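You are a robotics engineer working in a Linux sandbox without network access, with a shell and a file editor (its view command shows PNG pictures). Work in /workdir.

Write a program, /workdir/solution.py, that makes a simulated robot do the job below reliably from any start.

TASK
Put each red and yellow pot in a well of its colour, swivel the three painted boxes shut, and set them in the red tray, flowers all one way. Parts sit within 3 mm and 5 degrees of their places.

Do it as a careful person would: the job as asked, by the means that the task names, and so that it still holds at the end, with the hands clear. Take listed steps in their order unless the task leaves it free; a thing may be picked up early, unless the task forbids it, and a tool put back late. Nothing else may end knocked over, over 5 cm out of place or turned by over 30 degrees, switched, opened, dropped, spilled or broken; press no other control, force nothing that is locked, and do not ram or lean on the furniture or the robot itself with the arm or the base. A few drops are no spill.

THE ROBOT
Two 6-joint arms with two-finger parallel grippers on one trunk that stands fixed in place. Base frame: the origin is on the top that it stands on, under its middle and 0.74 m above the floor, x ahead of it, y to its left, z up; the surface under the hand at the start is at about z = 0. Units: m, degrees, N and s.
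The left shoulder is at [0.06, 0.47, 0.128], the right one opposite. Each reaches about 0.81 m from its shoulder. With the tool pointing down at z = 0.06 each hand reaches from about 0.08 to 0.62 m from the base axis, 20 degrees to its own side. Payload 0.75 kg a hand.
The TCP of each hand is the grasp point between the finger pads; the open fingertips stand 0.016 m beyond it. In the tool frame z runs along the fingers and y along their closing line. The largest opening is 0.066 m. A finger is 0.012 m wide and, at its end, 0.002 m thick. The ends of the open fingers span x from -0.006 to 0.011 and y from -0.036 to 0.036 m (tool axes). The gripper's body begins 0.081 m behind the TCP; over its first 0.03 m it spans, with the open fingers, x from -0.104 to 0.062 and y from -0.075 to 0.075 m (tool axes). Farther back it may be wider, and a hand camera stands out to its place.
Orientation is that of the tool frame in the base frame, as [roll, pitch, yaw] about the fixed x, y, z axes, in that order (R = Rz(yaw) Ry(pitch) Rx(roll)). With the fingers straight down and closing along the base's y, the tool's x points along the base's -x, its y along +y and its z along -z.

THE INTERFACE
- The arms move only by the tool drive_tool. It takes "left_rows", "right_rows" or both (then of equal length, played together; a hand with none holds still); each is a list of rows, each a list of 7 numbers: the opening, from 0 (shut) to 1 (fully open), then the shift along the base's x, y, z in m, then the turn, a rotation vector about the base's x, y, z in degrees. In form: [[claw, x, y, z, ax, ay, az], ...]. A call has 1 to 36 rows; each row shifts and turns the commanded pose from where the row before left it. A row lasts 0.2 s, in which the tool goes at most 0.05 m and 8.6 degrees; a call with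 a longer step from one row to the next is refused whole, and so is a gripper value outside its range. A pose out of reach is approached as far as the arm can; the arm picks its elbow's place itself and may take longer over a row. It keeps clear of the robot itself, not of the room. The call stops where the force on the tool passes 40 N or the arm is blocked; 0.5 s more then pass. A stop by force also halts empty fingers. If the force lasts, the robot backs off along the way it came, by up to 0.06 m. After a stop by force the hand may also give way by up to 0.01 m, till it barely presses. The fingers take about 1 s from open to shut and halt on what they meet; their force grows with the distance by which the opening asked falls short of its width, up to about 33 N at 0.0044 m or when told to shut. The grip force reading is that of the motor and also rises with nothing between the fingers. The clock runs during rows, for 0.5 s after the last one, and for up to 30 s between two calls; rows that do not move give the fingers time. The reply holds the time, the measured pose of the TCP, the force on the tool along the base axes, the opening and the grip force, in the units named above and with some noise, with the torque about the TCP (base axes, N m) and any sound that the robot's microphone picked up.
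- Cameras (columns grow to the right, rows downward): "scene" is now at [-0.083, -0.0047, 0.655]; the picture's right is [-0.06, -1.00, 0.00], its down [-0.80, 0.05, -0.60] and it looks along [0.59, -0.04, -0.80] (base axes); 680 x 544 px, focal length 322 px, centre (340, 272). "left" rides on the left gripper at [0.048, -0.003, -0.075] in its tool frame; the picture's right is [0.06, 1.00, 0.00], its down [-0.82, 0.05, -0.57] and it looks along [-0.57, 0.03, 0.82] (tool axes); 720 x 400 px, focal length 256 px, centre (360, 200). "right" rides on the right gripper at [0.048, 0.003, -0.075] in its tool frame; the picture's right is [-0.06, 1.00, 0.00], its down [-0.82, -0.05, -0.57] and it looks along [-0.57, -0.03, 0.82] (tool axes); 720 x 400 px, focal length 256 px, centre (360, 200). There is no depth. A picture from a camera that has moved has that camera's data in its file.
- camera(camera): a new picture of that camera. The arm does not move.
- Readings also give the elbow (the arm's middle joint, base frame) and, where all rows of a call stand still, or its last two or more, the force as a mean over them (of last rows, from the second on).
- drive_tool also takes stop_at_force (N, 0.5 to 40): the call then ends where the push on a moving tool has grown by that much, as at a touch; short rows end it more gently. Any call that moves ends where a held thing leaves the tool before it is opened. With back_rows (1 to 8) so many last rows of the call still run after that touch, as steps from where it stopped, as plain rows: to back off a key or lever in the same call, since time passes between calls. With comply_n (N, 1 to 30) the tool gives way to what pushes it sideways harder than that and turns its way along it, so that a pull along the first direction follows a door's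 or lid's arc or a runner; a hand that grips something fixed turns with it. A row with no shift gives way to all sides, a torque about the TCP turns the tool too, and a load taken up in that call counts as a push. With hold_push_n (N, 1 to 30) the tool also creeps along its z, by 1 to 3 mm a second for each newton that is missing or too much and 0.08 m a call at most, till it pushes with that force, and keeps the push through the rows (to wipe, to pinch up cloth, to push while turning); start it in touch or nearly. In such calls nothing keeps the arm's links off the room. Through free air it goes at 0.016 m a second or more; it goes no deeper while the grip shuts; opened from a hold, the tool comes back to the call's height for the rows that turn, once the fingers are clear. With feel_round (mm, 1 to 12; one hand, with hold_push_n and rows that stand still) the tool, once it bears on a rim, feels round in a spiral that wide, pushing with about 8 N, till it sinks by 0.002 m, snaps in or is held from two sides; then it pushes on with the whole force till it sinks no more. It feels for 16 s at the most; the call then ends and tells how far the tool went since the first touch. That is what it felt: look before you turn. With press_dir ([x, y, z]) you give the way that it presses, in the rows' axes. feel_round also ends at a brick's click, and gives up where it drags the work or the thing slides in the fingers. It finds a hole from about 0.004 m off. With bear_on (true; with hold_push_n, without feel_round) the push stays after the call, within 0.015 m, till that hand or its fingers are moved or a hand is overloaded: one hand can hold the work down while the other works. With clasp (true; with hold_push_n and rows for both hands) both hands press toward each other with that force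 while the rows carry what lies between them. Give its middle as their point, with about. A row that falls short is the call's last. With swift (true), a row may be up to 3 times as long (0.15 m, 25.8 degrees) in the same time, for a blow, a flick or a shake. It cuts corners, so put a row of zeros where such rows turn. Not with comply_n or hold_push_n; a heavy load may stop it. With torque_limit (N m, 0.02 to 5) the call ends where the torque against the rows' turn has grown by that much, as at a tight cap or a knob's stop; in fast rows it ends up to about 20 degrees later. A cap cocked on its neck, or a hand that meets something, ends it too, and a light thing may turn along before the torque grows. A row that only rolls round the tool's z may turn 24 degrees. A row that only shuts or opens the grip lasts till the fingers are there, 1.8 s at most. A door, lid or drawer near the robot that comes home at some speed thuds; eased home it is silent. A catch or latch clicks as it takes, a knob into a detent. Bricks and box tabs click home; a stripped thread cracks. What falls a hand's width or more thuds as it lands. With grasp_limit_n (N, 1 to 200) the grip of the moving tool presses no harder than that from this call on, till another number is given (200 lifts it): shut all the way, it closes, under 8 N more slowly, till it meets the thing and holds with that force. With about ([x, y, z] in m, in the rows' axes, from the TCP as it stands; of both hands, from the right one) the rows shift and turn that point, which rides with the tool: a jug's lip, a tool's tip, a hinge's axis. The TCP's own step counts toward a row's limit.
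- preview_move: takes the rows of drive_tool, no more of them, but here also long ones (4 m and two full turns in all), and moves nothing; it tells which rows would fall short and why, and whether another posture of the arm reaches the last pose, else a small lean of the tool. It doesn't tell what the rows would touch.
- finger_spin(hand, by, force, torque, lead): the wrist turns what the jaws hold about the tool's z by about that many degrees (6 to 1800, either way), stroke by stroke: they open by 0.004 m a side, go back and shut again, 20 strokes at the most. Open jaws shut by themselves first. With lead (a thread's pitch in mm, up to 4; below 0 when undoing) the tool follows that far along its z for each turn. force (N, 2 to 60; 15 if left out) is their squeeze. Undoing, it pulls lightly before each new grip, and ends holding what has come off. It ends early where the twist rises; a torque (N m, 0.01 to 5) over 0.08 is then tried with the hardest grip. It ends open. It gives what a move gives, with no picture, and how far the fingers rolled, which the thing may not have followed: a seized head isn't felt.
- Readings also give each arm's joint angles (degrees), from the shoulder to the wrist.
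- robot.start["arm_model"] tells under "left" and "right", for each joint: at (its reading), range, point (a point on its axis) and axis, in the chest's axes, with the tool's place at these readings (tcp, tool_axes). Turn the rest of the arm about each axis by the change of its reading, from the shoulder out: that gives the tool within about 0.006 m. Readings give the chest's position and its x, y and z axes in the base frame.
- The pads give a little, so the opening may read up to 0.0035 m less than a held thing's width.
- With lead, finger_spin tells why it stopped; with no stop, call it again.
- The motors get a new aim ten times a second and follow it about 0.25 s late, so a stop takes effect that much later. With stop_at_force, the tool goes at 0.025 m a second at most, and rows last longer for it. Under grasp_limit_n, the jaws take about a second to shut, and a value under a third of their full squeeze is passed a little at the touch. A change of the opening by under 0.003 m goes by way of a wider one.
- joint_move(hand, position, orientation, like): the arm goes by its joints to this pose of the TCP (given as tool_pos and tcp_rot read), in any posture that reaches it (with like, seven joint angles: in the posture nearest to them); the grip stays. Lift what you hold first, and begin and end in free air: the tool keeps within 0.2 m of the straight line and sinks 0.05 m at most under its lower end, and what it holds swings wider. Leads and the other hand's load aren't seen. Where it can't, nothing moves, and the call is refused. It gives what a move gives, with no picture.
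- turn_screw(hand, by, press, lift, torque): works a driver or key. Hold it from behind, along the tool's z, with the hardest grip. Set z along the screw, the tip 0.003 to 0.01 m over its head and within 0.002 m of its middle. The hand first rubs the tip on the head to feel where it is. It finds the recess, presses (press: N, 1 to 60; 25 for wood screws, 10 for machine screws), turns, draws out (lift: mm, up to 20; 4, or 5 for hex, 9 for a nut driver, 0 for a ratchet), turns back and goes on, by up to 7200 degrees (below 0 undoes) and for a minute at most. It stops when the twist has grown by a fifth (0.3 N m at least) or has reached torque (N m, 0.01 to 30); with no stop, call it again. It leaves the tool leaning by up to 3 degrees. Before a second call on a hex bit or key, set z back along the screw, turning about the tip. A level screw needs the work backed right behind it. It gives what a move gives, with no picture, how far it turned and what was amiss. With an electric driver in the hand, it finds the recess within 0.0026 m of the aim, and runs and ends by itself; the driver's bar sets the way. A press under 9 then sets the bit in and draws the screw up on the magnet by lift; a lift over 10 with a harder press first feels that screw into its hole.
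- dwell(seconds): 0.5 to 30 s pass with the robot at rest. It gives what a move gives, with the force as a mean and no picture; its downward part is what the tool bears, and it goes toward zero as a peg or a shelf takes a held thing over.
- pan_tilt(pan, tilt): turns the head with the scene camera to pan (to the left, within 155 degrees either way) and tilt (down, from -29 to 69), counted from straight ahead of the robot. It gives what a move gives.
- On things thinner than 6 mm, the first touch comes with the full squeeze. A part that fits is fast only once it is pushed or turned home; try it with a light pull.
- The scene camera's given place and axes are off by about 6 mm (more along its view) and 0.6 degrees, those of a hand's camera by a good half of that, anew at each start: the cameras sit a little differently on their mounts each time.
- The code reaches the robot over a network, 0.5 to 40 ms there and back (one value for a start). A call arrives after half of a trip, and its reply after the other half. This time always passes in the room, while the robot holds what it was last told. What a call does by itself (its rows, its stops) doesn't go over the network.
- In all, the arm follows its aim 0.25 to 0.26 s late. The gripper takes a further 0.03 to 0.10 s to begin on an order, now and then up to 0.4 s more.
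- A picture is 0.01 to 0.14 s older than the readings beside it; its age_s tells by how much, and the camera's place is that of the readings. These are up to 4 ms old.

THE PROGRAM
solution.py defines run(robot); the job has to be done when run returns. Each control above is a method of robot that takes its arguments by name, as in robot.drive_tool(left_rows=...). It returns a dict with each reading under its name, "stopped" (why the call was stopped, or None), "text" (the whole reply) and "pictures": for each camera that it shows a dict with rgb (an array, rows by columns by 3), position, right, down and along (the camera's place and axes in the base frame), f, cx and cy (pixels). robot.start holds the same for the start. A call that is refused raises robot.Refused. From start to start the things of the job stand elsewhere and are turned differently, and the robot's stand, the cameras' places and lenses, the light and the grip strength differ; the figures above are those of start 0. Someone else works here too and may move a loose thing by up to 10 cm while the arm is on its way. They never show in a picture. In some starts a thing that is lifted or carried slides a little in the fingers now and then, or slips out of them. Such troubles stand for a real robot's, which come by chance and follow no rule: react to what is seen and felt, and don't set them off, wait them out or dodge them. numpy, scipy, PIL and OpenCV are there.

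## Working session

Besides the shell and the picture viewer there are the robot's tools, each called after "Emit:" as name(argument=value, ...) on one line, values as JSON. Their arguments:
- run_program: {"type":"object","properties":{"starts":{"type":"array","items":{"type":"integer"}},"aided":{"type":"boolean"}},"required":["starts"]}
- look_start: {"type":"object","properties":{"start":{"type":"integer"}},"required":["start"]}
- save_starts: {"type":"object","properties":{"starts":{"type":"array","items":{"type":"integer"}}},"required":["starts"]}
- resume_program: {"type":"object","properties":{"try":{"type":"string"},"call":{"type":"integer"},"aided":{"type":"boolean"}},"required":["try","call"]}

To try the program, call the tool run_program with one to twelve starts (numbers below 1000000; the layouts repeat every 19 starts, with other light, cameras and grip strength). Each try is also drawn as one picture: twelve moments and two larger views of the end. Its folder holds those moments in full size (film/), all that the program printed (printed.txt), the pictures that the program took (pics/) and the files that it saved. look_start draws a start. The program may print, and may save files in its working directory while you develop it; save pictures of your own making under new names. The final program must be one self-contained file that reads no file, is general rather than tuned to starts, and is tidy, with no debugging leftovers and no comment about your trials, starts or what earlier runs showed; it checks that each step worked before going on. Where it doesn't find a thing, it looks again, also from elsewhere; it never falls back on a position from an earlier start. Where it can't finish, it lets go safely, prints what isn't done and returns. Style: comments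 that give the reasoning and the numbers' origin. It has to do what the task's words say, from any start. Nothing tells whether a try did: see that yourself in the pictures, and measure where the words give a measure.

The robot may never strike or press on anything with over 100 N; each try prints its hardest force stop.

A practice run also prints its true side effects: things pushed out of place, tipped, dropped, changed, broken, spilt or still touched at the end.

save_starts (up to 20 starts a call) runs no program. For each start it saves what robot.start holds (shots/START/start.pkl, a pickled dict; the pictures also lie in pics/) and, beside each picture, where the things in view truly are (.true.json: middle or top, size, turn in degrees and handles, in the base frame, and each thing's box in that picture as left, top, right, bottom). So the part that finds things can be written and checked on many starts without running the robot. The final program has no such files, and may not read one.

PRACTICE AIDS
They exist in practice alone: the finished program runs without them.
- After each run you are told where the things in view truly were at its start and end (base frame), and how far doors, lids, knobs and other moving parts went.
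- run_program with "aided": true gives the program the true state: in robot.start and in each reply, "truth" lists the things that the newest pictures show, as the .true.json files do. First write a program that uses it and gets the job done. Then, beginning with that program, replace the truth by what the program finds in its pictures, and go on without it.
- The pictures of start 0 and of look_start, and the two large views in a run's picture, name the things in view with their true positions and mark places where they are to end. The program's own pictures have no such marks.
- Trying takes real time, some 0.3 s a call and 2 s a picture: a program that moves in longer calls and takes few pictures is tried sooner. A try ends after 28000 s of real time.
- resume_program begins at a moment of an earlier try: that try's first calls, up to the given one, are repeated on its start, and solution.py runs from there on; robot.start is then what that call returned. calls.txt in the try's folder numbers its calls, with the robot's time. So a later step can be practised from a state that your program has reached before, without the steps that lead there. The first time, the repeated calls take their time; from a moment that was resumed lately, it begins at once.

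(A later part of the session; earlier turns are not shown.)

```bash
cd /workdir/dev; cat kin.py lab.py shapes.py view.py
```

```text
class Chain:
    """Kinematics of one arm, from the joint axes that the robot reports."""

    def __init__(self, model, chest):
        real = [0, 1, 3, 4, 5, 6]                       # the third of the seven joints is a dummy
        self.at = np.radians(np.array(model["at"])[real])
        self.range = np.radians(np.array(model["range"])[real])
        self.points = np.array(model["point"])[real] + chest
        self.axes = np.array([unit(model["axis"][i]) for i in real])
        self.tcp = np.array(model["tcp"]) + chest
        self.tool = Rotation.from_matrix(np.array(model["tool_axes"]).T).as_matrix()
        self.shoulder = self.points[1]

    def links(self, q):
        """Tool position and rotation, and every joint's point and axis, at joint angles q."""
        turns = Rotation.from_rotvec(self.axes * (q - self.at)[:, None]).as_matrix()
        R, t, points, axes = np.eye(3), np.zeros(3), [], []
        for turn, point, axis in zip(turns, self.points, self.axes):
            points.append(R @ point + t)
            axes.append(R @ axis)
            t = t + R @ (point - turn @ point)
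            R = R @ turn
        return R @ self.tcp + t, R @ self.tool, np.array(points), np.array(axes)

    def forward(self, q):
        return self.links(q)[:2]

    def jacobian(self, q):
        p, _, points, axes = self.links(q)
        return np.vstack([np.cross(axes, p - points).T, axes.T])

    def inverse(self, p, R, q):
        """Joint angles nearest to q for this tool pose (damped Newton steps), or None."""
        q = np.array(q, float)
        for _ in range(40):
            at, turned, points, axes = self.links(q)
            miss = np.r_[p - at, rotvec(R @ turned.T)]
            if np.abs(miss).max() < 2e-6:
                return q
            J = np.vstack([np.cross(axes, at - points).T, axes.T])
            step = np.linalg.solve(J.T @ J + 1e-6 * np.eye(6), J.T @ miss)
            q += step * min(1.0, 0.5 / np.abs(step).max())
        return None
OTHER, TABLE, WOOD, RED, YELLOW, DARK, WHITE, HIDDEN = range(8)
COLOUR_NAME = {RED: "red", YELLOW: "yellow"}


def classify(rgb):
    """Colour class of every pixel. The green table is the white balance and the exposure meter."""
    soft = cv2.GaussianBlur(rgb, (0, 0), 0.6) + 6.0
    u, v = np.log(soft[..., 0] / soft[..., 1]), np.log(soft[..., 2] / soft[..., 1])
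    green = (u < -0.02) & (u > -0.35) & (v < -0.08) & (v > -0.42) & (soft[..., 1] > 50)
    if green.mean() > 0.02:
        u0, v0, level = np.median(u[green]), np.median(v[green]), np.median(soft[..., 1][green])
    else:
        u0, v0, level = -0.14, -0.22, 110.0
    u, v, light = u - u0, v - v0, soft.max(2) / level
    label = np.full(u.shape, OTHER, np.uint8)
    label[(u > 0.11) & (v < 0.06) & (light > 0.45)] = WOOD
    label[(u > 0.05) & (v >= 0.06) & (light > 1.1)] = WHITE
    label[(u > 0.05) & (v >= 0.02) & (light < 0.7)] = DARK
    label[light < 0.22] = DARK
    label[(np.abs(u + 0.01) <= 0.11) & (np.abs(v) < 0.11) & (light >= 0.22)] = TABLE
    label[(u > 0.2) & (v < -0.42)] = YELLOW
    label[(u > 0.72) & (v > -0.55 + 0.0 * u)] = RED
    label[u > 1.0] = RED
    return label
# Dimensions of the parts in metres, measured in close pictures. A box's x runs from its yellow
# well to its red one; the lid opens counter-clockwise about the pivot, and its flower ends up at +x.
BOX_HALF = np.array([0.0494, 0.0239])
BOX_TOP, LID_TOP = 0.0263, 0.0327
PIVOT = np.array([-0.0451, -0.0194, 0.0])
LID_OPEN = np.radians(130.0)
FLOWER = np.array([0.024, 0.0, LID_TOP])
WELL_X = {RED: 0.0229, YELLOW: -0.0229}
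WELL_R, RING_R, WELL_FLOOR = 0.0198, 0.0221, 0.005
POT_R, POT_H, MOUTH_R, RIM_R = 0.0165, 0.017, 0.010, 0.013
TRAY_HALF = np.array([0.066, 0.108])               # x along the pockets, y across them
TRAY_TOP, POCKET_FLOOR = 0.016, 0.004
POCKET_HALF = np.array([0.0507, 0.0253])
POCKET_Y = (-0.068, 0.0, 0.068)
STRIPE_X, STRIPE_HALF = 0.0591, np.array([0.0012, 0.100])


def ring(radius, z, count, x=0.0):
    a = np.arange(count) * 2 * np.pi / count
    return np.c_[x + radius * np.cos(a), radius * np.sin(a), np.full(count, z)]


def rectangle(half, z, centre=(0.0, 0.0), corner=0.0):
    """Counter-clockwise corner points; rounded corners get three points each."""
    points = []
    for k, sign in enumerate([(1, 1), (-1, 1), (-1, -1), (1, -1)]):
        for a in (np.pi / 2 * (k + np.array([0.0, 0.5, 1.0])) if corner else [0.0]):
            points.append(centre + sign * (half - corner) + corner * np.array([np.cos(a), np.sin(a)]))
    return np.c_[points, np.full(len(points), z)]


def prism(half, low, high, corner=0.0):
    return np.vstack([rectangle(half, low, corner=corner), rectangle(half, high, corner=corner)])


def along(polygon, spacing):
    """Points spread along a closed polygon, and the polygon's direction at each."""
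    points, directions = [], []
    for a, b in zip(polygon, np.roll(polygon, -1, 0)):
        count = int(round(np.linalg.norm(b - a) / spacing))
        if count:
            points.append(a + (b - a) * ((np.arange(count) + 0.5) / count)[:, None])
            directions.append(np.tile(unit(b - a), (count, 1)))
    if not points:
        return np.zeros((0, 3)), np.zeros((0, 3))
    return np.vstack(points), np.vstack(directions)


def swivel(points, lid):
    """Points of the shut lid, carried round the pivot to the opening angle."""
    return (points - PIVOT) @ rz(lid).T + PIVOT


BODY = prism(BOX_HALF, 0.0, BOX_TOP)
LID = prism(BOX_HALF + 0.0003, BOX_TOP + 0.0003, LID_TOP, corner=0.004)
TRAY = prism(TRAY_HALF, 0.0, TRAY_TOP)
POT = np.vstack([ring(r, z, 40) for r, z in
                 [(0.012, 0.0), (0.015, 0.003), (0.0163, 0.006), (POT_R, 0.0085), (0.0163, 0.011), (0.015, 0.0145), (RIM_R, POT_H)]])
class View:
    """A picture, its colour classes, and the camera's place and axes (rows: right, down, along)."""

    def __init__(self, picture, place=None, axes=None):
        self.rgb = picture["rgb"].astype(np.float32)
        self.label = classify(self.rgb)
        self.f, self.centre = picture["f"], np.array([picture["cx"] - 0.5, picture["cy"] - 0.5])
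        self.place = np.array(picture["position"], float) if place is None else place
        if axes is None:
            axes = Rotation.from_matrix([picture["right"], picture["down"], picture["along"]]).as_matrix()
        self.axes = axes

    def fringe(self):
        """How far from a thing's edge the colours are pure again: about two pixels, and the search's own coarseness."""
        return 0.0035 + 2.4 * self.place[2] / self.f

    def redness(self, points):
        at = self.project(points).astype(np.float32)[None]
        colour = cv2.remap(self.rgb, at[..., 0], at[..., 1], cv2.INTER_LINEAR)[0] + 6.0
        seen = self.labels(at[0]) != HIDDEN
        return np.log(colour[seen, 0] / colour[seen, 1]).mean() if seen.mean() > 0.5 else np.nan

    def pixel(self, seen):
        """Pixels of points given in the camera's frame."""
        return self.centre + self.f * seen[..., :2] / np.maximum(seen[..., 2:], 0.005)

    def project(self, points):
        return self.pixel((points - self.place) @ self.axes.T)

    def lift(self, pixels, z):
        """Where the rays through these pixels meet the level z."""
        rays = np.c_[(np.atleast_2d(pixels) - self.centre) / self.f, np.ones(len(np.atleast_2d(pixels)))] @ self.axes
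        return self.place + rays * ((z - self.place[2]) / np.minimum(rays[:, 2], -1e-3))[:, None]

    def labels(self, pixels):
        rows, cols = self.label.shape
        u, v = np.rint(pixels[..., 0]).astype(int), np.rint(pixels[..., 1]).astype(int)
        inside = (u >= 0) & (u < cols) & (v >= 0) & (v < rows)
        return np.where(inside, self.label[np.clip(v, 0, rows - 1), np.clip(u, 0, cols - 1)], HIDDEN)

    def hide(self, polygon, margin=0):
        mask = np.zeros(self.label.shape, np.uint8)
        corners = np.rint(np.clip(polygon, -5000, 5000)).astype(np.int32)
        cv2.fillPoly(mask, [corners], 1)
        if margin:
            cv2.polylines(mask, [corners], True, 1, 2 * margin + 1)
        self.label[mask > 0] = HIDDEN


def hull(pixels):
    """Indices of the outline of a convex body, counter-clockwise as the picture shows it."""
    return cv2.convexHull(pixels.astype(np.float32), clockwise=True, returnPoints=False).ravel()


def within(polygon, pixels, margin=0.0):
    """Which pixels lie in a convex outline (as hull orders it), widened by the margin."""
    side = np.roll(polygon, -1, 0) - polygon
    outward = np.c_[-side[:, 1], side[:, 0]] / (np.linalg.norm(side, axis=1)[:, None] + 1e-9)
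    return (pixels @ outward.T - (polygon * outward).sum(1) < margin).all(1)


def among(labels, classes):
    table = np.zeros(8, bool)
    table[list(classes)] = True
    return table[labels]


# Kinds of edges: (classes just inside, classes just outside, colour weights of which the inside has more).
PALE = (WOOD, WHITE)
VISIBLE = (OTHER, TABLE, WOOD, RED, YELLOW, DARK, WHITE)
EDGES = {
    "wood": (PALE, (TABLE, RED, DARK, OTHER), None),
    "tray": ((RED,), (TABLE, DARK, OTHER), None),
    "pocket": ((RED, DARK), (RED,), (-1.0, 0.0, 0.0)),
    "stripe": (VISIBLE, (RED,), (0.0, 1.0, 0.0)),
    ("ring", RED): (PALE + (RED,), PALE + (YELLOW,), (1.0, -1.0, 0.0)),
    ("ring", YELLOW): (PALE + (YELLOW,), PALE + (RED,), (0.0, 1.0, -1.0)),
    ("well", RED): (VISIBLE, PALE + (RED,), (-1.0, 1.0, 0.0)),
    ("well", YELLOW): (VISIBLE, PALE + (YELLOW,), (0.0, -1.0, 1.0)),
    ("pot", RED): ((RED,), (TABLE, DARK, OTHER) + PALE, None),
    ("pot", YELLOW): ((YELLOW,), (TABLE, DARK, OTHER, RED) + PALE, None),
    ("mouth", RED): ((RED, DARK, OTHER), (RED,) + PALE, (-1.0, 0.0, 0.0)),
    ("mouth", YELLOW): ((YELLOW, DARK, OTHER, RED), (YELLOW,) + PALE, (-1.0, -1.0, 0.0)),
}


def find_edges(view, pixels, normals, kind, reach):
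    """Offsets (px, along the normals) of the nearest fitting edges; NaN where there is none."""
    inner, outer, weights = EDGES[kind]
    s = np.arange(-reach - 2.5, reach + 2.51, 0.5)
    at = pixels[:, None] + normals[:, None] * s[:, None]
    colour = cv2.remap(view.rgb, at[..., 0].astype(np.float32), at[..., 1].astype(np.float32), cv2.INTER_LINEAR)
    label = view.labels(at)
    step = colour[:, 3:-7] - colour[:, 7:-3]            # across two pixels
    strength = np.linalg.norm(step, axis=2) if weights is None else step @ np.array(weights)
    gap = 5 if weights is None else 2                   # mixed colours reach 2.5 px; painted lines are thinner than that
    count = len(s) - 10
    valid = among(label[:, 5 - gap:5 - gap + count], inner) & among(label[:, 5 + gap:5 + gap + count], outer)
    peak = np.zeros_like(valid)
    peak[:, 1:-1] = (strength[:, 1:-1] >= strength[:, :-2]) & (strength[:, 1:-1] > strength[:, 2:])
    merit = np.where(valid & peak & (strength > 10), np.sqrt(np.abs(strength)) * np.exp(-(s[5:-5] / reach) ** 2), 0.0)
    k = np.clip(merit.argmax(1), 1, count - 2)
    i = np.arange(len(k))
    a, b, c = strength[i, k - 1], strength[i, k], strength[i, k + 1]
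    offset = s[5:-5][k] + 0.25 * (a - c) / np.minimum(a - 2 * b + c, -1e-6)
    return np.where(merit[i, k] > 0, offset, np.nan)


def outline(view, solid, seen, spacing):
    order = hull(view.pixel(seen))
    return along(solid[order], spacing), view.pixel(seen[order])


def box_edges(view, R, t, lid, sunk=0.0):
    """Groups of (kind, points, directions, on the lid) that the camera can see of a box, sunk so deep in a pocket."""
    def pixels(points, on_lid=False):
        return view.pixel((swivel(points, lid) if on_lid else points) @ R.T + t)

    block = prism(BOX_HALF, sunk, BOX_TOP)
    (points, ways), body = outline(view, block, block @ R.T + t, 0.003)
    (lid_points, lid_ways), cover = outline(view, LID, swivel(LID, lid) @ R.T + t, 0.003)
    keep = ~within(cover, pixels(points), 0.0 if lid < 0.1 else 2.0)
    groups = [("wood", points[keep], ways[keep], False)]
    keep = ~within(body, pixels(lid_points, True), 0.0 if lid < 0.1 else 2.0)
    groups.append(("wood", lid_points[keep], lid_ways[keep], True))
    for colour, x in WELL_X.items():
        for name, radius in (("ring", RING_R), ("well", WELL_R)):
            points, ways = along(ring(radius, BOX_TOP, 36, x), 0.0035)
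            keep = ~within(cover, pixels(points), 3.0)
            groups.append(((name, colour), points[keep], ways[keep], False))
    return groups


def tray_edges(view, R, t):
    groups = [("tray", *outline(view, TRAY, TRAY @ R.T + t, 0.004)[0], False)]
    groups += [("pocket", *along(rectangle(POCKET_HALF, TRAY_TOP, (0.0, y)), 0.006), False) for y in POCKET_Y]
    groups += [("stripe", *along(rectangle(STRIPE_HALF, TRAY_TOP, (x, 0.0)), 0.008), False) for x in (-STRIPE_X, STRIPE_X)]
    return groups


def pot_edges(view, R, t, colour, in_well):
    groups = [(("mouth", colour), *along(ring(MOUTH_R, POT_H, 24), 0.0026), False)]
    if not in_well:
        groups.append((("pot", colour), *outline(view, POT, POT @ R.T + t, 0.0025)[0], False))
    return groups


class Fit:
    """Slides a shape's edges onto the picture's. pose(x) gives the shape's (R, t, lid) in the camera's frame;
    x is sought round the guess, with the spread as its covariance. share is the part of the edges that fit."""

    def __init__(self, view, edges, pose, guess, spread, reaches):
        self.x, self.found, self.share = np.array(guess, float), 0, 0.0
        self.covariance, self.sigma = spread, np.sqrt(np.diag(spread))
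        prior = np.linalg.inv(spread)
        for reach in reaches:
            if not self.match(view, edges, pose, reach):
                return
            for _ in range(2):
                miss = self.miss(view, pose, self.x)
                J = np.array([self.miss(view, pose, self.x + 1e-5 * e) - miss for e in np.eye(len(guess))]).T / 1e-5
                # Cauchy weights shed wrong edges. Neighbouring edge points err together, by about
                # 0.4 px, so every 5 count as one.
                weight = 1 / (1 + (miss / (0.3 * reach)) ** 2) / (5 * 0.4 ** 2)
                self.covariance = np.linalg.inv(J.T @ (J * weight[:, None]) + prior)
                self.x -= self.covariance @ (J.T @ (weight * miss) + prior @ (self.x - guess))
        self.found = int((np.abs(self.miss(view, pose, self.x)) < 1.0).sum())
        self.share, self.sigma, self.pose = self.found / self.sought, np.sqrt(np.diag(self.covariance)), pose(self.x)

    def match(self, view, edges, pose, reach):
        R, t, lid = pose(self.x)
        rows, self.sought = [], 0
        for kind, points, ways, on_lid in edges(view, R, t, lid):
            if not len(points):
                continue
            a, b = (view.pixel((swivel(p, lid) if on_lid else p) @ R.T + t) for p in (points, points + 1e-4 * ways))
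            way = (b - a) / (np.linalg.norm(b - a, axis=1)[:, None] + 1e-12)
            normals = np.c_[-way[:, 1], way[:, 0]]
            open_ = (view.labels(a + 3 * normals) != HIDDEN) & (view.labels(a - 3 * normals) != HIDDEN)
            offset = find_edges(view, a, normals, kind, reach)
            good = open_ & np.isfinite(offset)
            self.sought += int(open_.sum())
            rows.append(np.c_[points, np.full(len(a), on_lid), a + normals * offset[:, None], normals][good])
        self.rows = np.vstack(rows) if rows else np.zeros((0, 8))
        return len(self.rows) >= 8

    def miss(self, view, pose, x):
        R, t, lid = pose(x)
        points = np.where(self.rows[:, 3:4] > 0, swivel(self.rows[:, :3], lid), self.rows[:, :3])
        return ((view.pixel(points @ R.T + t) - self.rows[:, 4:6]) * self.rows[:, 6:8]).sum(1)


def reward(**values):
    names = dict(other=OTHER, table=TABLE, wood=WOOD, red=RED, yellow=YELLOW, dark=DARK, white=WHITE)
    table = np.zeros(8, np.float32)
    for name, value in values.items():
        table[names[name]] = value
    return table


def surround(half, top, gap, spacing):
    """Pairs of points beside a block, at its foot and its top: from any side one of a pair is in view."""
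    points = along(rectangle(half + gap, 0.0), spacing)[0]
    return np.stack([points, points + [0, 0, top]], 1)


def box_probes(lid, gap):
    """Groups of (points, reward of each colour class there, weight) by which a box is recognised."""
    def clear(points, lid_too):
        flat = points.reshape(len(points), -1)[:, :3]
        local = swivel(flat, -lid) if lid_too else flat
        return (np.abs(local[:, :2]) > BOX_HALF + 0.6 * gap).any(1)

    wood = reward(wood=1, white=0.6, yellow=0.3, table=-1, red=-0.5)
    beside = reward(wood=-1, white=-0.3, table=1, red=0.6, yellow=0.3, other=0.3, dark=0.2)
    rim = along(rectangle(BOX_HALF - 0.003, BOX_TOP), 0.012)[0]
    cover = np.vstack([along(rectangle(BOX_HALF - 0.003, LID_TOP), 0.012)[0], ring(0.012, LID_TOP, 6, -0.02)])
    around, around_lid = surround(BOX_HALF, BOX_TOP, gap, 0.014), surround(BOX_HALF, LID_TOP, gap, 0.014)
    around_lid[:, 0, 2] = BOX_TOP if lid > 0.5 else 0.0
    around_lid = swivel(around_lid, lid)
    outside = np.vstack([around[clear(around, True)], around_lid[clear(around_lid, False)]])
    groups = [(np.vstack([rim, swivel(cover, lid)])[:, None], wood, 1.0), (outside, beside, 1.0),
              (swivel(ring(0.0065, 0.0, 8) + FLOWER, lid)[:, None], reward(red=1, wood=0.2, white=0.1, table=-1), 0.25)]
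    for colour, x in WELL_X.items():
        well = np.vstack([ring(0.012, BOX_TOP, 8, x), ring(0.004, BOX_TOP, 3, x)])
        if lid > 1.9 or (lid > 0.9 and colour == RED):
            paint = dict(red=1, yellow=-1) if colour == RED else dict(red=-1, yellow=1)
            groups.append((well[:, None], reward(wood=0.5, other=0.3, white=0.3, table=-1, **paint), 0.25))
    return groups


def tray_probes(gap):
    return [(along(rectangle(TRAY_HALF - 0.003, TRAY_TOP), 0.012)[0][:, None], reward(red=1, table=-1, white=-0.5), 1.0),
            (surround(TRAY_HALF, TRAY_TOP, gap, 0.012), reward(red=-1, table=1, wood=0.5, other=0.5, dark=0.2), 1.0)]


def pot_probes(colour):
    name, other = ("red", "yellow") if colour == RED else ("yellow", "red")
    inside = np.vstack([ring(0.013, POT_H / 2, 14), ring(0.006, POT_H / 2, 6)])
    outside = np.stack([ring(0.0205, 0.002, 20), ring(0.0205, POT_H - 0.002, 20)], 1)
    return [(inside[:, None], reward(table=-1, white=-0.3, **{name: 1, other: -1}), 1.0),
            (outside, reward(table=1, wood=0.4, other=0.5, dark=0.3, **{name: -1, other: 0.5}), 1.0)]


def rate(view, probes, spots, yaw):
    """How well the picture shows the probed shape at each of the spots (n, 3): 1 at best, 0 if unseen."""
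    total = np.zeros(len(spots))
    middles = (spots - view.place) @ view.axes.T
    for points, table, weight in probes:
        offsets = points @ (view.axes @ rz(yaw)).T
        total += weight * table[view.labels(view.pixel(middles[:, None, None] + offsets))].max(2).mean(1)
    return total / sum(weight for _, _, weight in probes)


def search(view, probes, spots, yaws):
    """For every spot the best rating and the yaw that gives it."""
    ratings = np.array([rate(view, probes, spots, yaw) for yaw in yaws])
    return ratings.max(0), np.asarray(yaws)[ratings.argmax(0)]


def grid(centre, radius, spacing, z=0.0):
    steps = np.arange(-int(radius / spacing), int(radius / spacing) + 1) * spacing
    offsets = np.stack(np.meshgrid(steps, steps), -1).reshape(-1, 2)
    offsets = offsets[np.linalg.norm(offsets, axis=1) <= radius + 1e-9]
    return np.c_[offsets + centre[:2], np.full(len(offsets), z)]
```

```bash
cd /workdir/dev; cat hand.py things.py survey.py
```

```text
# The fingers in the tool's frame, measured in the hand cameras' pictures: their ends, and how
# their edges run per metre of height above the end.
TIP_Z, TIP_NEAR, TIP_FAR, TIP_THICK = 0.016, 0.0088, -0.0017, 0.002
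TIP = np.array([(TIP_NEAR + TIP_FAR) / 2, 0.0, TIP_Z])      # midway between the fingertips
OUTER_EDGE, INNER_EDGE = np.array([0.21, 0.42, -1.0]), np.array([-0.365, 0.10, -1.0])


def finger_outline(opening, side):
    """One finger's contour as its camera sees it, from the knuckle round the tip and back."""
    near, far = np.array([TIP_NEAR, opening / 2, TIP_Z]), np.array([TIP_FAR, opening / 2, TIP_Z])
    knuckle = near + [0, 0.0005, 0] + 0.054 * OUTER_EDGE
    points = [knuckle + [0, 0.08, 0], knuckle, near + [0, 0.0005, 0], near, far, far + 0.085 * INNER_EDGE,
              far + 0.085 * INNER_EDGE + [0, 0.2, 0]]
    return np.array(points) * [1, side, 1]


def locate_mount(view, place, axes, opening):
    """The hand camera's true place in the tool's frame, from the open fingertips in its picture."""
    light = cv2.GaussianBlur(view.rgb.max(2), (0, 0), 0.7)
    points, normals = [], []
    for side in (-1, 1):
        _, knuckle, outer, near, far, root, _ = finger_outline(opening, side)
        for a, b in ((outer + 0.25 * (knuckle - outer), outer), (near, far), (far, far + 0.15 * (root - far))):
            line = a + (b - a) * np.linspace(0.1, 0.9, 12)[:, None]
            way = unit(np.diff(view.pixel((np.array([a, b]) - place) @ axes.T), axis=0)[0])
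            points.append(line)
            normals.append(np.tile(side * np.array([-way[1], way[0]]), (12, 1)))
    points, normals = np.vstack(points), np.vstack(normals)

    def contrast(shifts, gap):
        at = view.pixel((points - place - shifts[:, None]) @ axes.T)
        outside, inside = (map_coordinates(light, (at + s * gap * normals)[..., ::-1].transpose(2, 0, 1), order=1)
                           for s in (1, -1))
        return np.tanh(np.log((outside + 5) / (inside + 5)) / 1.5).mean(1)

    best = np.zeros(3)
    for radius, gap in ((0.012, 3.0), (0.002, 1.2), (0.0004, 0.8)):     # the mount is off by a few millimetres
        steps = np.linspace(-radius, radius, 17)
        shifts = best + np.stack(np.meshgrid(steps, steps, steps), -1).reshape(-1, 3)
        ratings = contrast(shifts, gap)
        best = shifts[ratings.argmax()]
    return place + best, ratings.max()


@functools.lru_cache(maxsize=64)
def finger_points(millimetres):
    points = []
    for h in (0.0, 0.006, 0.012, 0.02, 0.03, 0.045, 0.06, 0.08):
        near, far = TIP_NEAR - TIP[0] + OUTER_EDGE[0] * h, TIP_FAR - TIP[0] + INNER_EDGE[0] * h
        inner = millimetres / 2000
        outer = inner + TIP_THICK + min(OUTER_EDGE[1] * h, 0.024)       # the flare ends at the knuckle
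        points += [(x, side * y, -h) for side in (-1, 1)
                   for x, y in ((near, outer), (0.0, outer), (far, outer), (near, inner), (far, inner))]
    return np.array(points)


# The gripper's body within the spans that the task gives, split up as the other hand's camera shows
# it: the rail, the camera, the bracket opposite the camera, and the wrist.
HAND_BODY = np.vstack([along(rectangle(np.array(half), -h, (x, 0.0)), 0.028)[0] for half, h, x in [
    ((0.035, 0.078), 0.095, 0.0), ((0.035, 0.078), 0.125, 0.0), ((0.018, 0.025), 0.082, 0.044),
    ((0.04, 0.04), 0.097, -0.068), ((0.05, 0.045), 0.135, -0.09), ((0.045, 0.045), 0.19, 0.0), ((0.045, 0.045), 0.25, 0.0)]])


def hand_points(opening):
    """Points on the outside of a hand, from its fingertips in the tool's axes."""
    return np.vstack([finger_points(int(round(opening * 1000))), HAND_BODY])
class Thing:
    """A part of the job: the middle of its foot, its turn about the vertical and, for a box, its lid's angle."""
    round, on_tray = False, False

    def __init__(self, at, yaw=0.0, lid=0.0):
        self.at, self.yaw, self.lid = np.array(at, float), yaw, lid

    def world(self, points):
        return points @ rz(self.yaw).T + self.at

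    def local(self, points):
        return (points - self.at) @ rz(self.yaw)

    def moved(self, at, yaw=None, lid=None):
        other = copy.copy(self)
        Thing.__init__(other, at, self.yaw if yaw is None else yaw, self.lid if lid is None else lid)
        return other

    def following(self, before, after):
        """This thing as it would stand if it went along with another, from before to after."""
        return self.moved(after.world(before.local(self.at)), self.yaw + after.yaw - before.yaw)

    def apart(self, other):
        return np.linalg.norm(self.at[:2] - other.at[:2])

    def facing(self, view):
        return self

    def hide_in(self, view, margin):
        for solid in self.solids():
            seen = (self.world(solid) - view.place) @ view.axes.T
            if seen[:, 2].min() > 0.02:
                pixels = view.pixel(seen)
                view.hide(pixels[hull(pixels)], margin)


class Box(Thing):
    name, width, least_share = "box", 2 * BOX_HALF[1], 0.5

    def __init__(self, at, yaw=0.0, lid=0.0):
        super().__init__(at, yaw, lid)
        self.filled = {RED: False, YELLOW: False}       # these three are set only by a close look
        self.shut = False
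        self.seated = False
        self.pocket = None                              # the pocket that it is in or over
        self.on_tray = False

    def probes(self, gap):
        return box_probes(self.lid, gap)

    def edges(self, view, R, t, lid):
        return box_edges(view, R, t, lid, 0.0 if self.pocket is None else TRAY_TOP - POCKET_FLOOR)

    def solids(self):
        return [BODY, swivel(LID, self.lid)]

    def skin(self):
        """Points round its underside."""
        return np.vstack([along(rectangle(BOX_HALF, 0.0), 0.016)[0], rectangle(BOX_HALF, 0.0),
                          swivel(np.vstack([along(rectangle(BOX_HALF, BOX_TOP), 0.016)[0], rectangle(BOX_HALF, BOX_TOP)]), self.lid)])

    def blocks(self):
        """What the hands must keep clear of: (middle, yaw, half sizes, rounding, top)."""
        return [(self.at, self.yaw, BOX_HALF, 0.0, self.at[2] + BOX_TOP),
                (self.world(swivel(np.zeros(3), self.lid)), self.yaw + self.lid, BOX_HALF, 0.0, self.at[2] + LID_TOP)]

    def facing(self, view):
        """A shut box has the same outline both ways round; the flower tells which is right."""
        petals = ring(0.008, 0.0, 16) + FLOWER
        if self.lid < 0.15 and view.redness(self.world(petals * [-1, 1, 1])) > view.redness(self.world(petals)) + 0.05:
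            return self.moved(self.at, wrap(self.yaw + np.pi))
        return self

    def well(self, colour, z):
        return self.world(np.array([WELL_X[colour], 0.0, z]))


class Tray(Thing):
    name, least_share = "tray", 0.45

    def probes(self, gap):
        return tray_probes(gap)

    def edges(self, view, R, t, lid):
        return tray_edges(view, R, t)

    def solids(self):
        return [TRAY]

    def blocks(self):
        return [(self.at, self.yaw, TRAY_HALF, 0.0, TRAY_TOP)]

    def pocket(self, index):
        return self.world(np.array([0.0, POCKET_Y[index], POCKET_FLOOR]))


class Pot(Thing):
    round, width, least_share = True, 2 * POT_R, 0.6

    def __init__(self, at, colour, in_well=False):
        super().__init__(at)
        self.colour, self.in_well, self.name = colour, in_well, COLOUR_NAME[colour] + " pot"

    def probes(self, gap):
        return pot_probes(self.colour)

    def edges(self, view, R, t, lid):
        return pot_edges(view, R, t, self.colour, self.in_well)

    def solids(self):
        return [POT]

    def skin(self):
        return ring(POT_R, 0.0, 10)

    def blocks(self):
        return [(self.at, 0.0, np.zeros(2), POT_R, self.at[2] + POT_H)]
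# The table is mapped in cells of 4 mm, as far as the arms reach and the leaflets stand.
CELL = 0.004
MAP_X, MAP_Y = np.arange(-0.06, 0.92, CELL), np.arange(-0.72, 0.72, CELL)
CELLS = np.stack(np.meshgrid(MAP_X, MAP_Y, [0.0], indexing="ij"), -1)[:, :, 0]
LEVEL = 0.02                    # height of one layer of the obstacle map
LEAFLET_LEAN = 0.5              # the leaflets recede by 0.6 m per metre of height; a little less is assumed


def cell_of(points):
    return (np.clip(np.rint((points[..., 0] - MAP_X[0]) / CELL), 0, len(MAP_X) - 1).astype(int),
            np.clip(np.rint((points[..., 1] - MAP_Y[0]) / CELL), 0, len(MAP_Y) - 1).astype(int))


def distance_to(mask):
    return cv2.distanceTransform((~mask).astype(np.uint8), cv2.DIST_L2, 5) * CELL


def find_backdrop(view):
    """Cells behind the foot of a leaflet or the wall: there the table is covered over at least
    0.12 by 0.26 m, which is more than any part of the job covers."""
    covered = (view.labels(view.project(CELLS)) != TABLE) & (CELLS[..., 0] > 0.3)
    size = (int(0.26 / CELL) | 1, int(0.12 / CELL) | 1)
    core = cv2.blur(covered.astype(np.float32), size) > 0.985
    return covered & (cv2.dilate(core.astype(np.uint8), np.ones(size[::-1], np.uint8)) > 0)


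def peaks(ratings, spots, apart, count):
    """Indices of the best-rated spots that lie apart from each other."""
    chosen, ratings = [], ratings.copy()
    while len(chosen) < count and len(ratings) and ratings.max() > 0:
        chosen.append(ratings.argmax())
        ratings[np.linalg.norm(spots - spots[chosen[-1]], axis=1) < apart] = 0
    return chosen


def spots_showing(view, allowed, classes, z, radius, share, step):
    """Allowed cells round which, at this height, at least the given share has these colours."""
    shown = among(view.labels(view.project(CELLS + [0, 0, z])), classes).astype(np.float32)
    good = allowed & (cv2.blur(shown, (int(2 * radius / CELL) | 1,) * 2) >= share)
    return CELLS[::step, ::step][good[::step, ::step]]


def polish(view, thing, radius, turn_range):
    """The best-rated place and turn near those of the thing, and that rating."""
    spots = grid(thing.at, radius, radius / 4, thing.at[2])
    ratings, yaws = search(view, thing.probes(view.fringe()), spots, thing.yaw + np.linspace(-1, 1, 7 if turn_range else 1) * turn_range)
    best = ratings > ratings.max() - 0.02
    return thing.moved(spots[best].mean(0), yaws[best].mean()), ratings.max()


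def settle(view, thing):
    """The thing with its edges fitted to the scene picture, and the share of them that fit."""
    def pose(x):
        return view.axes @ rz(x[2]), view.axes @ (np.r_[x[:2], thing.at[2]] - view.place), x[3]

    fit = Fit(view, thing.edges, pose, np.r_[thing.at[:2], thing.yaw, thing.lid],
              np.diag([0.004, 0.004, 0.08, 0.1]) ** 2, (3, 2, 1.5, 1.5))
    return thing.moved(np.r_[fit.x[:2], thing.at[2]], wrap(fit.x[2]), fit.x[3]), fit.share


def find_boxes(view, allowed, lids):
    """Up to three boxes, with their lids near one of these angles."""
    near_wood = among(view.labels(view.project(CELLS + [0, 0, BOX_TOP])), PALE).astype(np.float32)
    allowed = allowed & (cv2.blur(near_wood, (15, 15)) > 0.12)
    spots = spots_showing(view, allowed, set(VISIBLE) - {TABLE}, BOX_TOP, 0.014, 0.75, 2)
    found = []
    for lid in lids if len(spots) else []:
        ratings, yaws = search(view, box_probes(lid, view.fringe()), spots, np.radians(np.arange(0, 360, 7.5)))
        for k in peaks(ratings, spots, 0.03, 7):
            box, _ = polish(view, Box(spots[k], yaws[k], lid), 0.006, 0.1)
            box, rating = polish(view, box, 0.003, 0.04)
            if rating > 0.62:
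                box, box.share = settle(view, box.facing(view))
                box.rating = rating
                # A lid alone passes for a shut box, so an open one is credited with its larger area.
                if box.share > 0.42:
                    found.append(((rating - 0.5) * box.share * (1 + np.clip(box.lid, 0, 1.2)), box))
    boxes = []
    for _, box in sorted(found, key=lambda pair: -pair[0]):
        middles = np.array([block[0] for block in box.blocks()])
        if len(boxes) < 3 and all(gap_to(other.blocks(), middles).min() > 0.012 for other in boxes):
            boxes.append(box)
    return boxes


def find_tray(view, allowed):
    spots = spots_showing(view, allowed, (RED,), TRAY_TOP, 0.08, 0.12, 2)
    if not len(spots):
        return None
    ratings, yaws = search(view, tray_probes(view.fringe()), spots, np.radians(np.arange(-90, 90, 5)))
    tray, rating = polish(view, Tray(spots[ratings.argmax()], yaws[ratings.argmax()]), 0.008, 0.06)
    tray, tray.share = settle(view, tray)
    tray.rating = rating
    return tray if rating > 0.45 else None


def find_pots(view, allowed, colour):
    """Everything that looks like a pot of this colour, the likeliest first."""
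    spots = spots_showing(view, allowed, (colour,), POT_H / 2, 0.012, 0.2, 1)
    pots = []
    for k in peaks(rate(view, pot_probes(colour), spots, 0.0), spots, 0.026, 8):
        pot, rating = polish(view, Pot(spots[k], colour), 0.004, 0.0)
        pot, pot.share = settle(view, pot)
        pot.rating = rating
        if rating > 0.3:
            pots.append(pot)
    return sorted(pots, key=lambda pot: -pot.rating)


def gap_to(blocks, points):
    """Distance of each point from the nearest block; below zero inside one."""
    gap = np.full(points.shape[:-1], 1.0)
    for middle, yaw, half, rounding, top in blocks:
        beyond = np.abs((points[..., :2] - middle[:2]) @ rz(yaw)[:2, :2]) - half
        flat = np.hypot(*np.moveaxis(np.maximum(beyond, 0), -1, 0)) + np.minimum(beyond.max(-1), 0) - rounding
        gap = np.minimum(gap, np.maximum(flat, points[..., 2] - top))
    return gap
```

```bash
cd /workdir/dev; cat arm.py table.py
```

```text
DOWN = np.diag([-1.0, 1.0, -1.0])       # the tool pointing down, its camera looking toward +x
UP = np.array([0.0, 0.0, 1.0])
FULL_OPENING = 0.066
HAND_LENGTH = 0.216                     # from the fingertips back to the wrist's centre, in the arm model
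STRETCH = 0.606                         # from the shoulder to the wrist with the elbow straight, likewise

# A joint stays put until its aim is this far away (friction over stiffness, from small test moves).
PLAY = np.radians([0.28, 0.52, 0.45, 0.12, 0.12, 0.22])
# Spread of the hand's height and tilts about the calibrated arm model, from looks all over the table.
SCATTER = np.diag([0.0007, 0.006, 0.006]) ** 2


class Trouble(Exception):
    """A step did not work out; the caller lets go safely and looks at the table afresh."""


def attitude(yaw, lean=0.0):
    """Tool rotation: the camera looks toward yaw, and the fingers lean that way from the vertical."""
    return rz(yaw) @ turn([0.0, -lean, 0.0]) @ DOWN


def heading(R):
    return np.arctan2(-R[0, 1], R[1, 1])


def raised(pose, by):
    return pose[0] + by * UP, pose[1]


class Arm:
    """One arm. Its poses are (point between the fingertips, tool rotation), corrected by what the camera taught."""

    def __init__(self, robot, side):
        self.robot, self.side = robot, side
        self.sign = 1.0 if side == "left" else -1.0
        self.chain = Chain(robot.start["arm_model"][side], np.array(robot.start["chest position"]))
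        self.read(robot.start)
        self.claw = self.opening
        # The hand starts out commanded straight down, and hangs a little below that.
        p, R = self.chain.forward(self.q)
        self.aim = self.chain.inverse(p + 0.004 * UP, attitude(heading(R)) if R[2, 2] < -0.998 else R, self.q)
        self.sag = self.aim - self.q
        # Unknown errors of the readings: six joint zeros, then a shift and a turn in the tool's frame.
        # The task gives their effect: some millimetres and 2 to 6 degrees at the fingertips.
        self.error = np.zeros(12)
        self.doubt = np.diag(np.r_[np.radians([0.6, 0.6, 0.6, 2.5, 2.5, 3.0]), [0.002] * 3, [0.007] * 3] ** 2)
        view = View(robot.start["pictures"][side])
        self.optics = view.axes @ R
        self.mount = locate_mount(view, R.T @ (view.place - p), self.optics, self.opening)[0]
        self.load, self.hold = None, None       # the thing held, and its (R, t) from the fingertips in the tool's axes
        self.parked = False

    def read(self, reply):
        """The tool's pose is read more finely than the joints, so they are worked out from it."""
        rough = np.radians(np.array(reply[self.side + "_joint angles"])[[0, 1, 3, 4, 5, 6]])
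        R = Rotation.from_euler("xyz", reply[self.side + "_tcp_rot"], degrees=True).as_matrix()
        q = self.chain.inverse(np.array(reply[self.side + "_tool_pos"]), R, rough)
        self.q = rough if q is None else q
        self.opening = reply[self.side + "_opening"]

    def pose(self):
        p, R = self.chain.forward(self.q + self.error[:6])
        return p + R @ (TIP + self.error[6:9]), R @ turn(self.error[9:])

    def solve(self, pose, near=None):
        """Joint readings for a pose, or None if it lies beyond the joints' ranges."""
        R = pose[1] @ turn(-self.error[9:])
        if near is None:
            bearing = self.polar(pose[0])[0]
            near = np.array([-self.sign * bearing, 0.3, 1.5, 0.0, 1.3, self.sign * wrap(heading(R) - bearing)])
        q = self.chain.inverse(pose[0] - R @ (TIP + self.error[6:9]), R, near + self.error[:6])
        if q is None:
            return None
        q = q - self.error[:6]
        margin = np.radians([3, 3, 7, 3, 3, 3])         # a nearly straight elbow cannot be steered finely
        return q if ((q > self.chain.range[:, 0] + margin) & (q < self.chain.range[:, 1] - margin)).all() else None

    def polar(self, point):
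        d = point[..., :2] - self.chain.shoulder[:2]
        return np.arctan2(d[..., 1], d[..., 0]), np.linalg.norm(d, axis=-1)

    def stretch(self, tips, turns):
        return np.linalg.norm(tips - HAND_LENGTH * turns[..., 2] - self.chain.shoulder, axis=-1)

    def line(self, a, b, pace, bow=0.0):
        """Poses from a to b, one for each row, easing in and out. The way runs round the shoulder (drawn in
        by bow at its middle), and the wrist turns the way that its range allows."""
        ends = []
        for p, R in (a, b):
            bearing, radius = self.polar(p)
            yaw = bearing + wrap(heading(R) - bearing)
            ends.append(np.r_[bearing, radius, p[2], yaw, rotvec(rz(-yaw) @ R @ DOWN)])
        change = ends[1] - ends[0]
        length = np.linalg.norm([change[0] * max(ends[0][1], ends[1][1]), abs(change[1]) + np.pi * bow, change[2]])
        count = int(np.ceil(1.3 * max(length / pace, np.linalg.norm(change[3:]) / 0.135, 0.01)))
        even, poses = np.arange(1, count + 1) / count, []
        for s in even - 0.28 * np.sin(2 * np.pi * even) / (2 * np.pi):
            bearing, radius, z, yaw, *tilt = ends[0] + s * change
            radius -= bow * np.sin(np.pi * s)
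            flat = self.chain.shoulder[:2] + radius * np.array([np.cos(bearing), np.sin(bearing)])
            poses.append((np.r_[flat, z], rz(yaw) @ turn(tilt) @ DOWN))
        return poses

    def rows(self, aims):
        """drive_tool rows that lead the joints' aim through these angles; a row allows 0.05 m and 8.6 degrees."""
        rows, (p, R) = [], self.chain.forward(self.aim)
        for aim in aims:
            p2, R2 = self.chain.forward(aim)
            shift, spin = p2 - p, np.degrees(rotvec(R2 @ R.T))
            parts = int(max(np.linalg.norm(shift) / 0.049, np.linalg.norm(spin) / 8.5)) + 1
            rows += [[float(v) for v in np.r_[min(self.claw / FULL_OPENING, 1.0), shift / parts, spin / parts]]] * parts
            p, R = p2, R2
        self.aim = aims[-1]
        return rows

    def send(self, rows):
        self.parked = False
        for first in range(0, len(rows), 36):
            reply = self.robot.drive_tool(**{self.side + "_rows": rows[first:first + 36]})
            self.read(reply)
            stop = reply["stopped"] or ("out of reach" if "out of reach" in reply["text"] else None)
            if stop:
                self.aim = self.q + self.sag        # the command ended somewhere unknown, close to where the arm is
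                log("STOP", self.side, reply["text"][:400].replace("\n", " | "), self.opening)  # DEV
            if self.load and (stop or self.opening < 0.02):
                self.read(self.robot.dwell(seconds=1.0))        # time for empty fingers to shut
                if not self.holding():
                    name, self.load = self.load.name, None
                    raise Trouble("the %s slipped out of the %s hand" % (name, self.side))
            if stop:
                raise Trouble("the %s arm was stopped: %s" % (self.side, stop))

    def holding(self):
        """The pads give by up to 3.5 mm; a wider reading means that the thing sits askew."""
        return -0.006 < self.opening - self.load.width < 0.003

    def jaws(self, opening):
        self.claw = opening
        self.send(self.rows([self.aim]))

    def drive(self, poses, free=True):
        """Go through the poses. Every joint's aim leads by its play, and is centred again at the end,
        so that the arm does not creep. A free move also shows how far the joints sag."""
        aims, q, last, lead = [], self.q, self.q, np.zeros(6)
        for pose in poses:
            q = self.solve(pose, q)
            if q is None:
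                raise Trouble("the %s arm cannot reach a pose" % self.side)
            moved = np.abs(q - last) > np.radians(0.04)
            lead = np.where(moved, PLAY * np.sign(q - last), lead)
            last = np.where(moved, q, last)
            aims.append(last + self.sag + lead)
        far = np.abs(last - self.q).max() > 0.2
        self.send(self.rows(aims + [aims[-1], last + self.sag]))
        log("  drive %d" % len(poses), (self.pose()[0] - poses[-1][0]) * 1000, np.degrees(last - self.q), "sag", np.degrees(self.sag))  # DEV
        if free:
            # After a long way the miss is mostly a change of sag; after a short one it is mostly chance.
            self.sag = self.sag + (0.8 if far else 0.35) * np.clip(last - self.q, -0.03, 0.03)

    def go(self, pose, pace=0.02, free=True):
        self.drive(self.line(self.pose(), pose, pace), free)

    def trim(self, pose, tolerance):
        """Bring the fingertips within the tolerance of a pose close by. The big joints jump by 2 mm
        once they move at all, so the last millimetres are made by tilting the wrist."""
        for _ in range(4):
            tip, R = self.pose()
            miss, twist = pose[0] - tip, wrap(heading(pose[1]) - heading(R))
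            tilt = np.linalg.norm(rotvec(rz(twist) @ R @ pose[1].T))
            if abs(miss[2]) > 0.0022 or np.linalg.norm(miss[:2]) > 0.0035 or tilt > 0.025:
                self.go(pose, 0.008)
            elif max(np.linalg.norm(miss[:2]), abs(twist) * BOX_HALF[0]) > tolerance:
                lever = HAND_LENGTH * R[:, 2]
                swing = np.cross(lever, miss * [1, 1, 0]) / HAND_LENGTH ** 2
                self.drive([(tip + np.cross(swing, lever), rz(twist) @ turn(swing) @ R)])
            else:
                break

    def points(self):
        """The outside of the hand and of what it holds, from the fingertips in the tool's axes."""
        points = hand_points(max(self.opening, self.claw))
        if self.load:
            points = np.vstack([points, self.load.skin() @ self.hold[0].T + self.hold[1]])
        return points

    def see(self):
        """A picture with the fingers and their load blanked out. It also shows how the load sits."""
        tip, R = self.pose()
        picture = self.robot.camera(camera=self.side)["pictures"][self.side]
        view = View(picture, tip + R @ (self.mount - TIP), self.optics @ R.T)
        dev_picture(self, view, picture)  # DEV
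        for side in (-1, 1):
            view.hide(view.pixel((finger_outline(self.opening, side) - self.mount) @ self.optics.T), 4)
        if self.load:
            self.follow_load(view)
            for solid in self.load.solids():
                pixels = view.pixel((solid @ self.hold[0].T + self.hold[1] + TIP - self.mount) @ self.optics.T)
                view.hide(pixels[hull(pixels)], 3)
        return view

    def follow_load(self, view):
        """A held thing can slide along the pads and pivot between them, but hardly move otherwise."""
        def held(x):
            return turn(x[3:6]) @ self.hold[0], turn(x[3:6]) @ self.hold[1] + x[:3]

        def pose(x):
            R, t = held(x)
            return self.optics @ R, self.optics @ (t + TIP - self.mount), x[6]

        guess = np.r_[np.zeros(6), self.load.lid]
        spread = np.diag([0.004, 0.0008, 0.004, 0.06 if self.load.round else 0.012, 0.12, 0.01, 0.02]) ** 2
        fit = max((Fit(view, self.load.edges, pose, guess, spread, reaches) for reaches in ((6, 4, 2.5, 2), (24, 16, 10, 6, 4, 2.5, 2))),
                  key=lambda fit: fit.found)
        dev_fit("hold " + self.load.name, view, self.load.edges, pose, fit, fit.x * [1000, 1000, 1000, 57.3, 57.3, 57.3, 57.3])  # DEV
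        if fit.share > 0.4:
            self.hold, self.load.lid = held(fit.x), fit.x[6]

    def measure(self, view, thing, level):
        """The thing as this picture shows it near its expected place, or None. If it stands level, its size
        and slant in the picture also tell the hand's true height and tilt, which refines the arm's errors."""
        tip, R = self.pose()
        effect = np.c_[self.chain.jacobian(self.q + self.error[:6]), block_diag(R, R)][2:5]
        expected = effect @ self.doubt @ effect.T + SCATTER if level else np.diag([0.008, 0.12, 0.12]) ** 2

        def pose(x):
            correction = turn([x[5], x[6], 0.0])
            axes = view.axes @ correction.T
            place = tip + x[4] * UP + correction @ (view.place - tip)
            return axes @ rz(x[2]), axes @ (np.r_[x[:2], thing.at[2]] - place), x[3]

        spread = block_diag(np.diag([0.008, 0.008, 0.1, 0.06]) ** 2, expected)
        fit = Fit(view, thing.edges, pose, np.r_[thing.at[:2], thing.yaw, thing.lid, 0, 0, 0], spread, (12, 8, 5, 3, 2))
        dev_fit(thing.name, view, thing.edges, pose, fit, np.r_[fit.x * [1000, 1000, 57.3, 57.3, 1000, 57.3, 57.3], fit.sigma[:3] * [1000, 1000, 57.3]])  # DEV
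        if fit.share < thing.least_share or fit.found < 15:
            return None
        if level and not thing.round and fit.share > 0.65:
            gain = self.doubt @ effect.T @ np.linalg.inv(expected)
            self.error = self.error + gain @ fit.x[4:]
            self.doubt = self.doubt - gain @ (expected - fit.covariance[4:, 4:]) @ gain.T
            tip, R = self.pose()
            view.place, view.axes = tip + R @ (self.mount - TIP), self.optics @ R.T
        turned, at, lid = fit.pose
        seen = thing.moved(view.place + view.axes.T @ at, heading(view.axes.T @ turned), lid)
        seen.turn, seen.blur = view.axes.T @ turned, fit.sigma[:2].max()
        return seen
def robot_blocks():
    """The head's pole with its foot, and each arm's turret with its plate, as the cameras show them."""
    def post(x, y, radius, top):
        return np.array([x, y, 0.0]), 0.0, np.zeros(2), radius, top

    return [post(0, 0, 0.052, 0.06), post(0, 0, 0.035, 1.0)] + [
        post(0.06, y, radius, top) for y in (-0.47, 0.47) for radius, top in ((0.115, 0.016), (0.085, 0.19))]


class Table:
    """Where the things of the job stand, and how much room the others leave, as the scene camera last saw it."""

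    def __init__(self):
        self.boxes, self.pots, self.tray = [], [], None
        self.unseen = []            # boxes that are known but were not found this time
        self.doubtful = []          # blobs that may be partly hidden pots
        self.spotted = []           # pots that a hand's camera found and the scene camera may not see
        self.decoys = []            # places where a close look showed that a blob is no pot
        self.clear = np.ones((1, len(MAP_X), len(MAP_Y)), np.float32)

    def things(self):
        return self.boxes + self.pots + ([self.tray] if self.tray else [])

    def wanted(self, colour):
        return 3 - sum(box.filled[colour] for box in self.boxes + self.unseen)

    def survey(self, view):
        backdrop = find_backdrop(view)
        self.allowed = (distance_to(backdrop) > 0.012) & (gap_to(robot_blocks(), CELLS) > 0.005)
        self.survey_boxes(view)
        for box in self.boxes:
            box.hide_in(view, 1)
        self.tray = find_tray(view, self.allowed)
        for box in self.boxes:
            self.relate(box)
        if self.tray:
            self.tray.hide_in(view, 1)
        self.survey_pots(view)
        for thing in self.things():
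            thing.hide_in(view, 3)
        self.map_clutter(view, backdrop)

    def survey_boxes(self, view):
        known = self.boxes + self.unseen
        found = find_boxes(view, self.allowed, {round(max(box.lid, 0.0) * 5) / 5 for box in known} or {LID_OPEN})
        if len(found) < 3 or min(box.rating for box in found) < 0.82:
            found = find_boxes(view, self.allowed, np.radians([0, 12, 25, 40, 55, 70, 85, 100, 115, 130]))
        # What close looks have shown of a box goes over to the one found that has changed least from it.
        slots = known + [None] * (3 - len(known))
        order = min(itertools.permutations(slots), key=lambda order: sum(
            0.2 if old is None else box.apart(old) + 0.05 * abs(box.lid - old.lid) for box, old in zip(found, order)))
        for box, old in zip(found, order):
            if old:
                box.filled, box.shut = old.filled, old.shut and box.lid < 0.15
                box.seated = old.seated and box.shut
                if box.shut:
                    box.lid = 0.0
        self.boxes, self.unseen = found, [old for old in order[len(found):] if old]

    def relate(self, box):
        """Whether a box is in a pocket, or lies on the tray otherwise."""
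        if self.tray:
            box.on_tray = gap_to(self.tray.blocks(), box.world(prism(BOX_HALF, 0.0, 0.0))).min() < -0.008
            for index in range(3):
                if np.linalg.norm((self.tray.pocket(index) - box.at)[:2]) < 0.012 and abs(np.sin(box.yaw - self.tray.yaw)) < 0.15:
                    box.pocket = index
        if box.on_tray:
            box.at[2] = POCKET_FLOOR if box.pocket is not None else TRAY_TOP - 0.004
        box.seated = box.seated and box.pocket is not None

    def survey_pots(self, view):
        self.pots, self.doubtful = [], []
        self.spotted = [pot for pot in self.spotted
                        if (view.labels(view.project(pot.world(ring(0.008, POT_H / 2, 8)))) == TABLE).mean() < 0.7]
        for colour in WELL_X:
            blobs = [pot for pot in find_pots(view, self.allowed, colour) if all(pot.apart(d) > 0.02 for d in self.decoys)]
            # The brass nut and the red bead are the nearest look-alikes; their edges fit far worse.
            sure = [pot for pot in blobs if pot.rating > 0.75 and pot.share > 0.68]
            sure += [pot for pot in self.spotted if pot.colour == colour and all(pot.apart(other) > 0.025 for other in sure)]
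            self.pots += sure
            self.doubtful += [pot for pot in blobs if all(pot.apart(other) > 0.025 for other in sure)]

    def map_clutter(self, view, backdrop):
        """For each layer, the distance to whatever else hides the table. Such a thing may stand as tall as the
        picture allows, except that the leaflets lean back. Dark pixels are the robot itself or shadows."""
        def strange(z):
            return among(view.labels(view.project(CELLS + z * UP)), (OTHER, WOOD, RED, YELLOW, WHITE))

        cloth = np.argwhere(view.labels(view.project(CELLS)) == TABLE)[:, ::-1].astype(np.int32)
        on_table = cv2.fillConvexPoly(np.zeros(backdrop.shape, np.uint8), cv2.convexHull(cloth), 1) > 0
        solid = strange(0.0) & on_table & ~backdrop & (CELLS[..., 0] > 0.0) & (gap_to(robot_blocks(), CELLS) > 0.02)
        solid = cv2.morphologyEx(solid.astype(np.uint8), cv2.MORPH_OPEN, np.ones((3, 3), np.uint8)) > 0
        behind_foot = np.cumsum(backdrop, 0) * CELL
        layers = []
        for z in np.arange(0, 0.3, LEVEL):
            solid &= strange(z)
            layers.append(distance_to(solid | (backdrop & (behind_foot > LEAFLET_LEAN * z))))
        self.clear = np.minimum(np.array(layers + [np.ones_like(layers[0])]), 1.0)

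    def blocks(self, without=()):
        return robot_blocks() + [block for thing in self.things() if thing not in without for block in thing.blocks()]

    def room(self, points, blocks):
        """Distance of each point from the nearest obstacle."""
        layer = np.clip(points[..., 2] / LEVEL, 0, len(self.clear) - 1).astype(int)
        return np.minimum(self.clear[(layer,) + cell_of(points)], gap_to(blocks, points))
```

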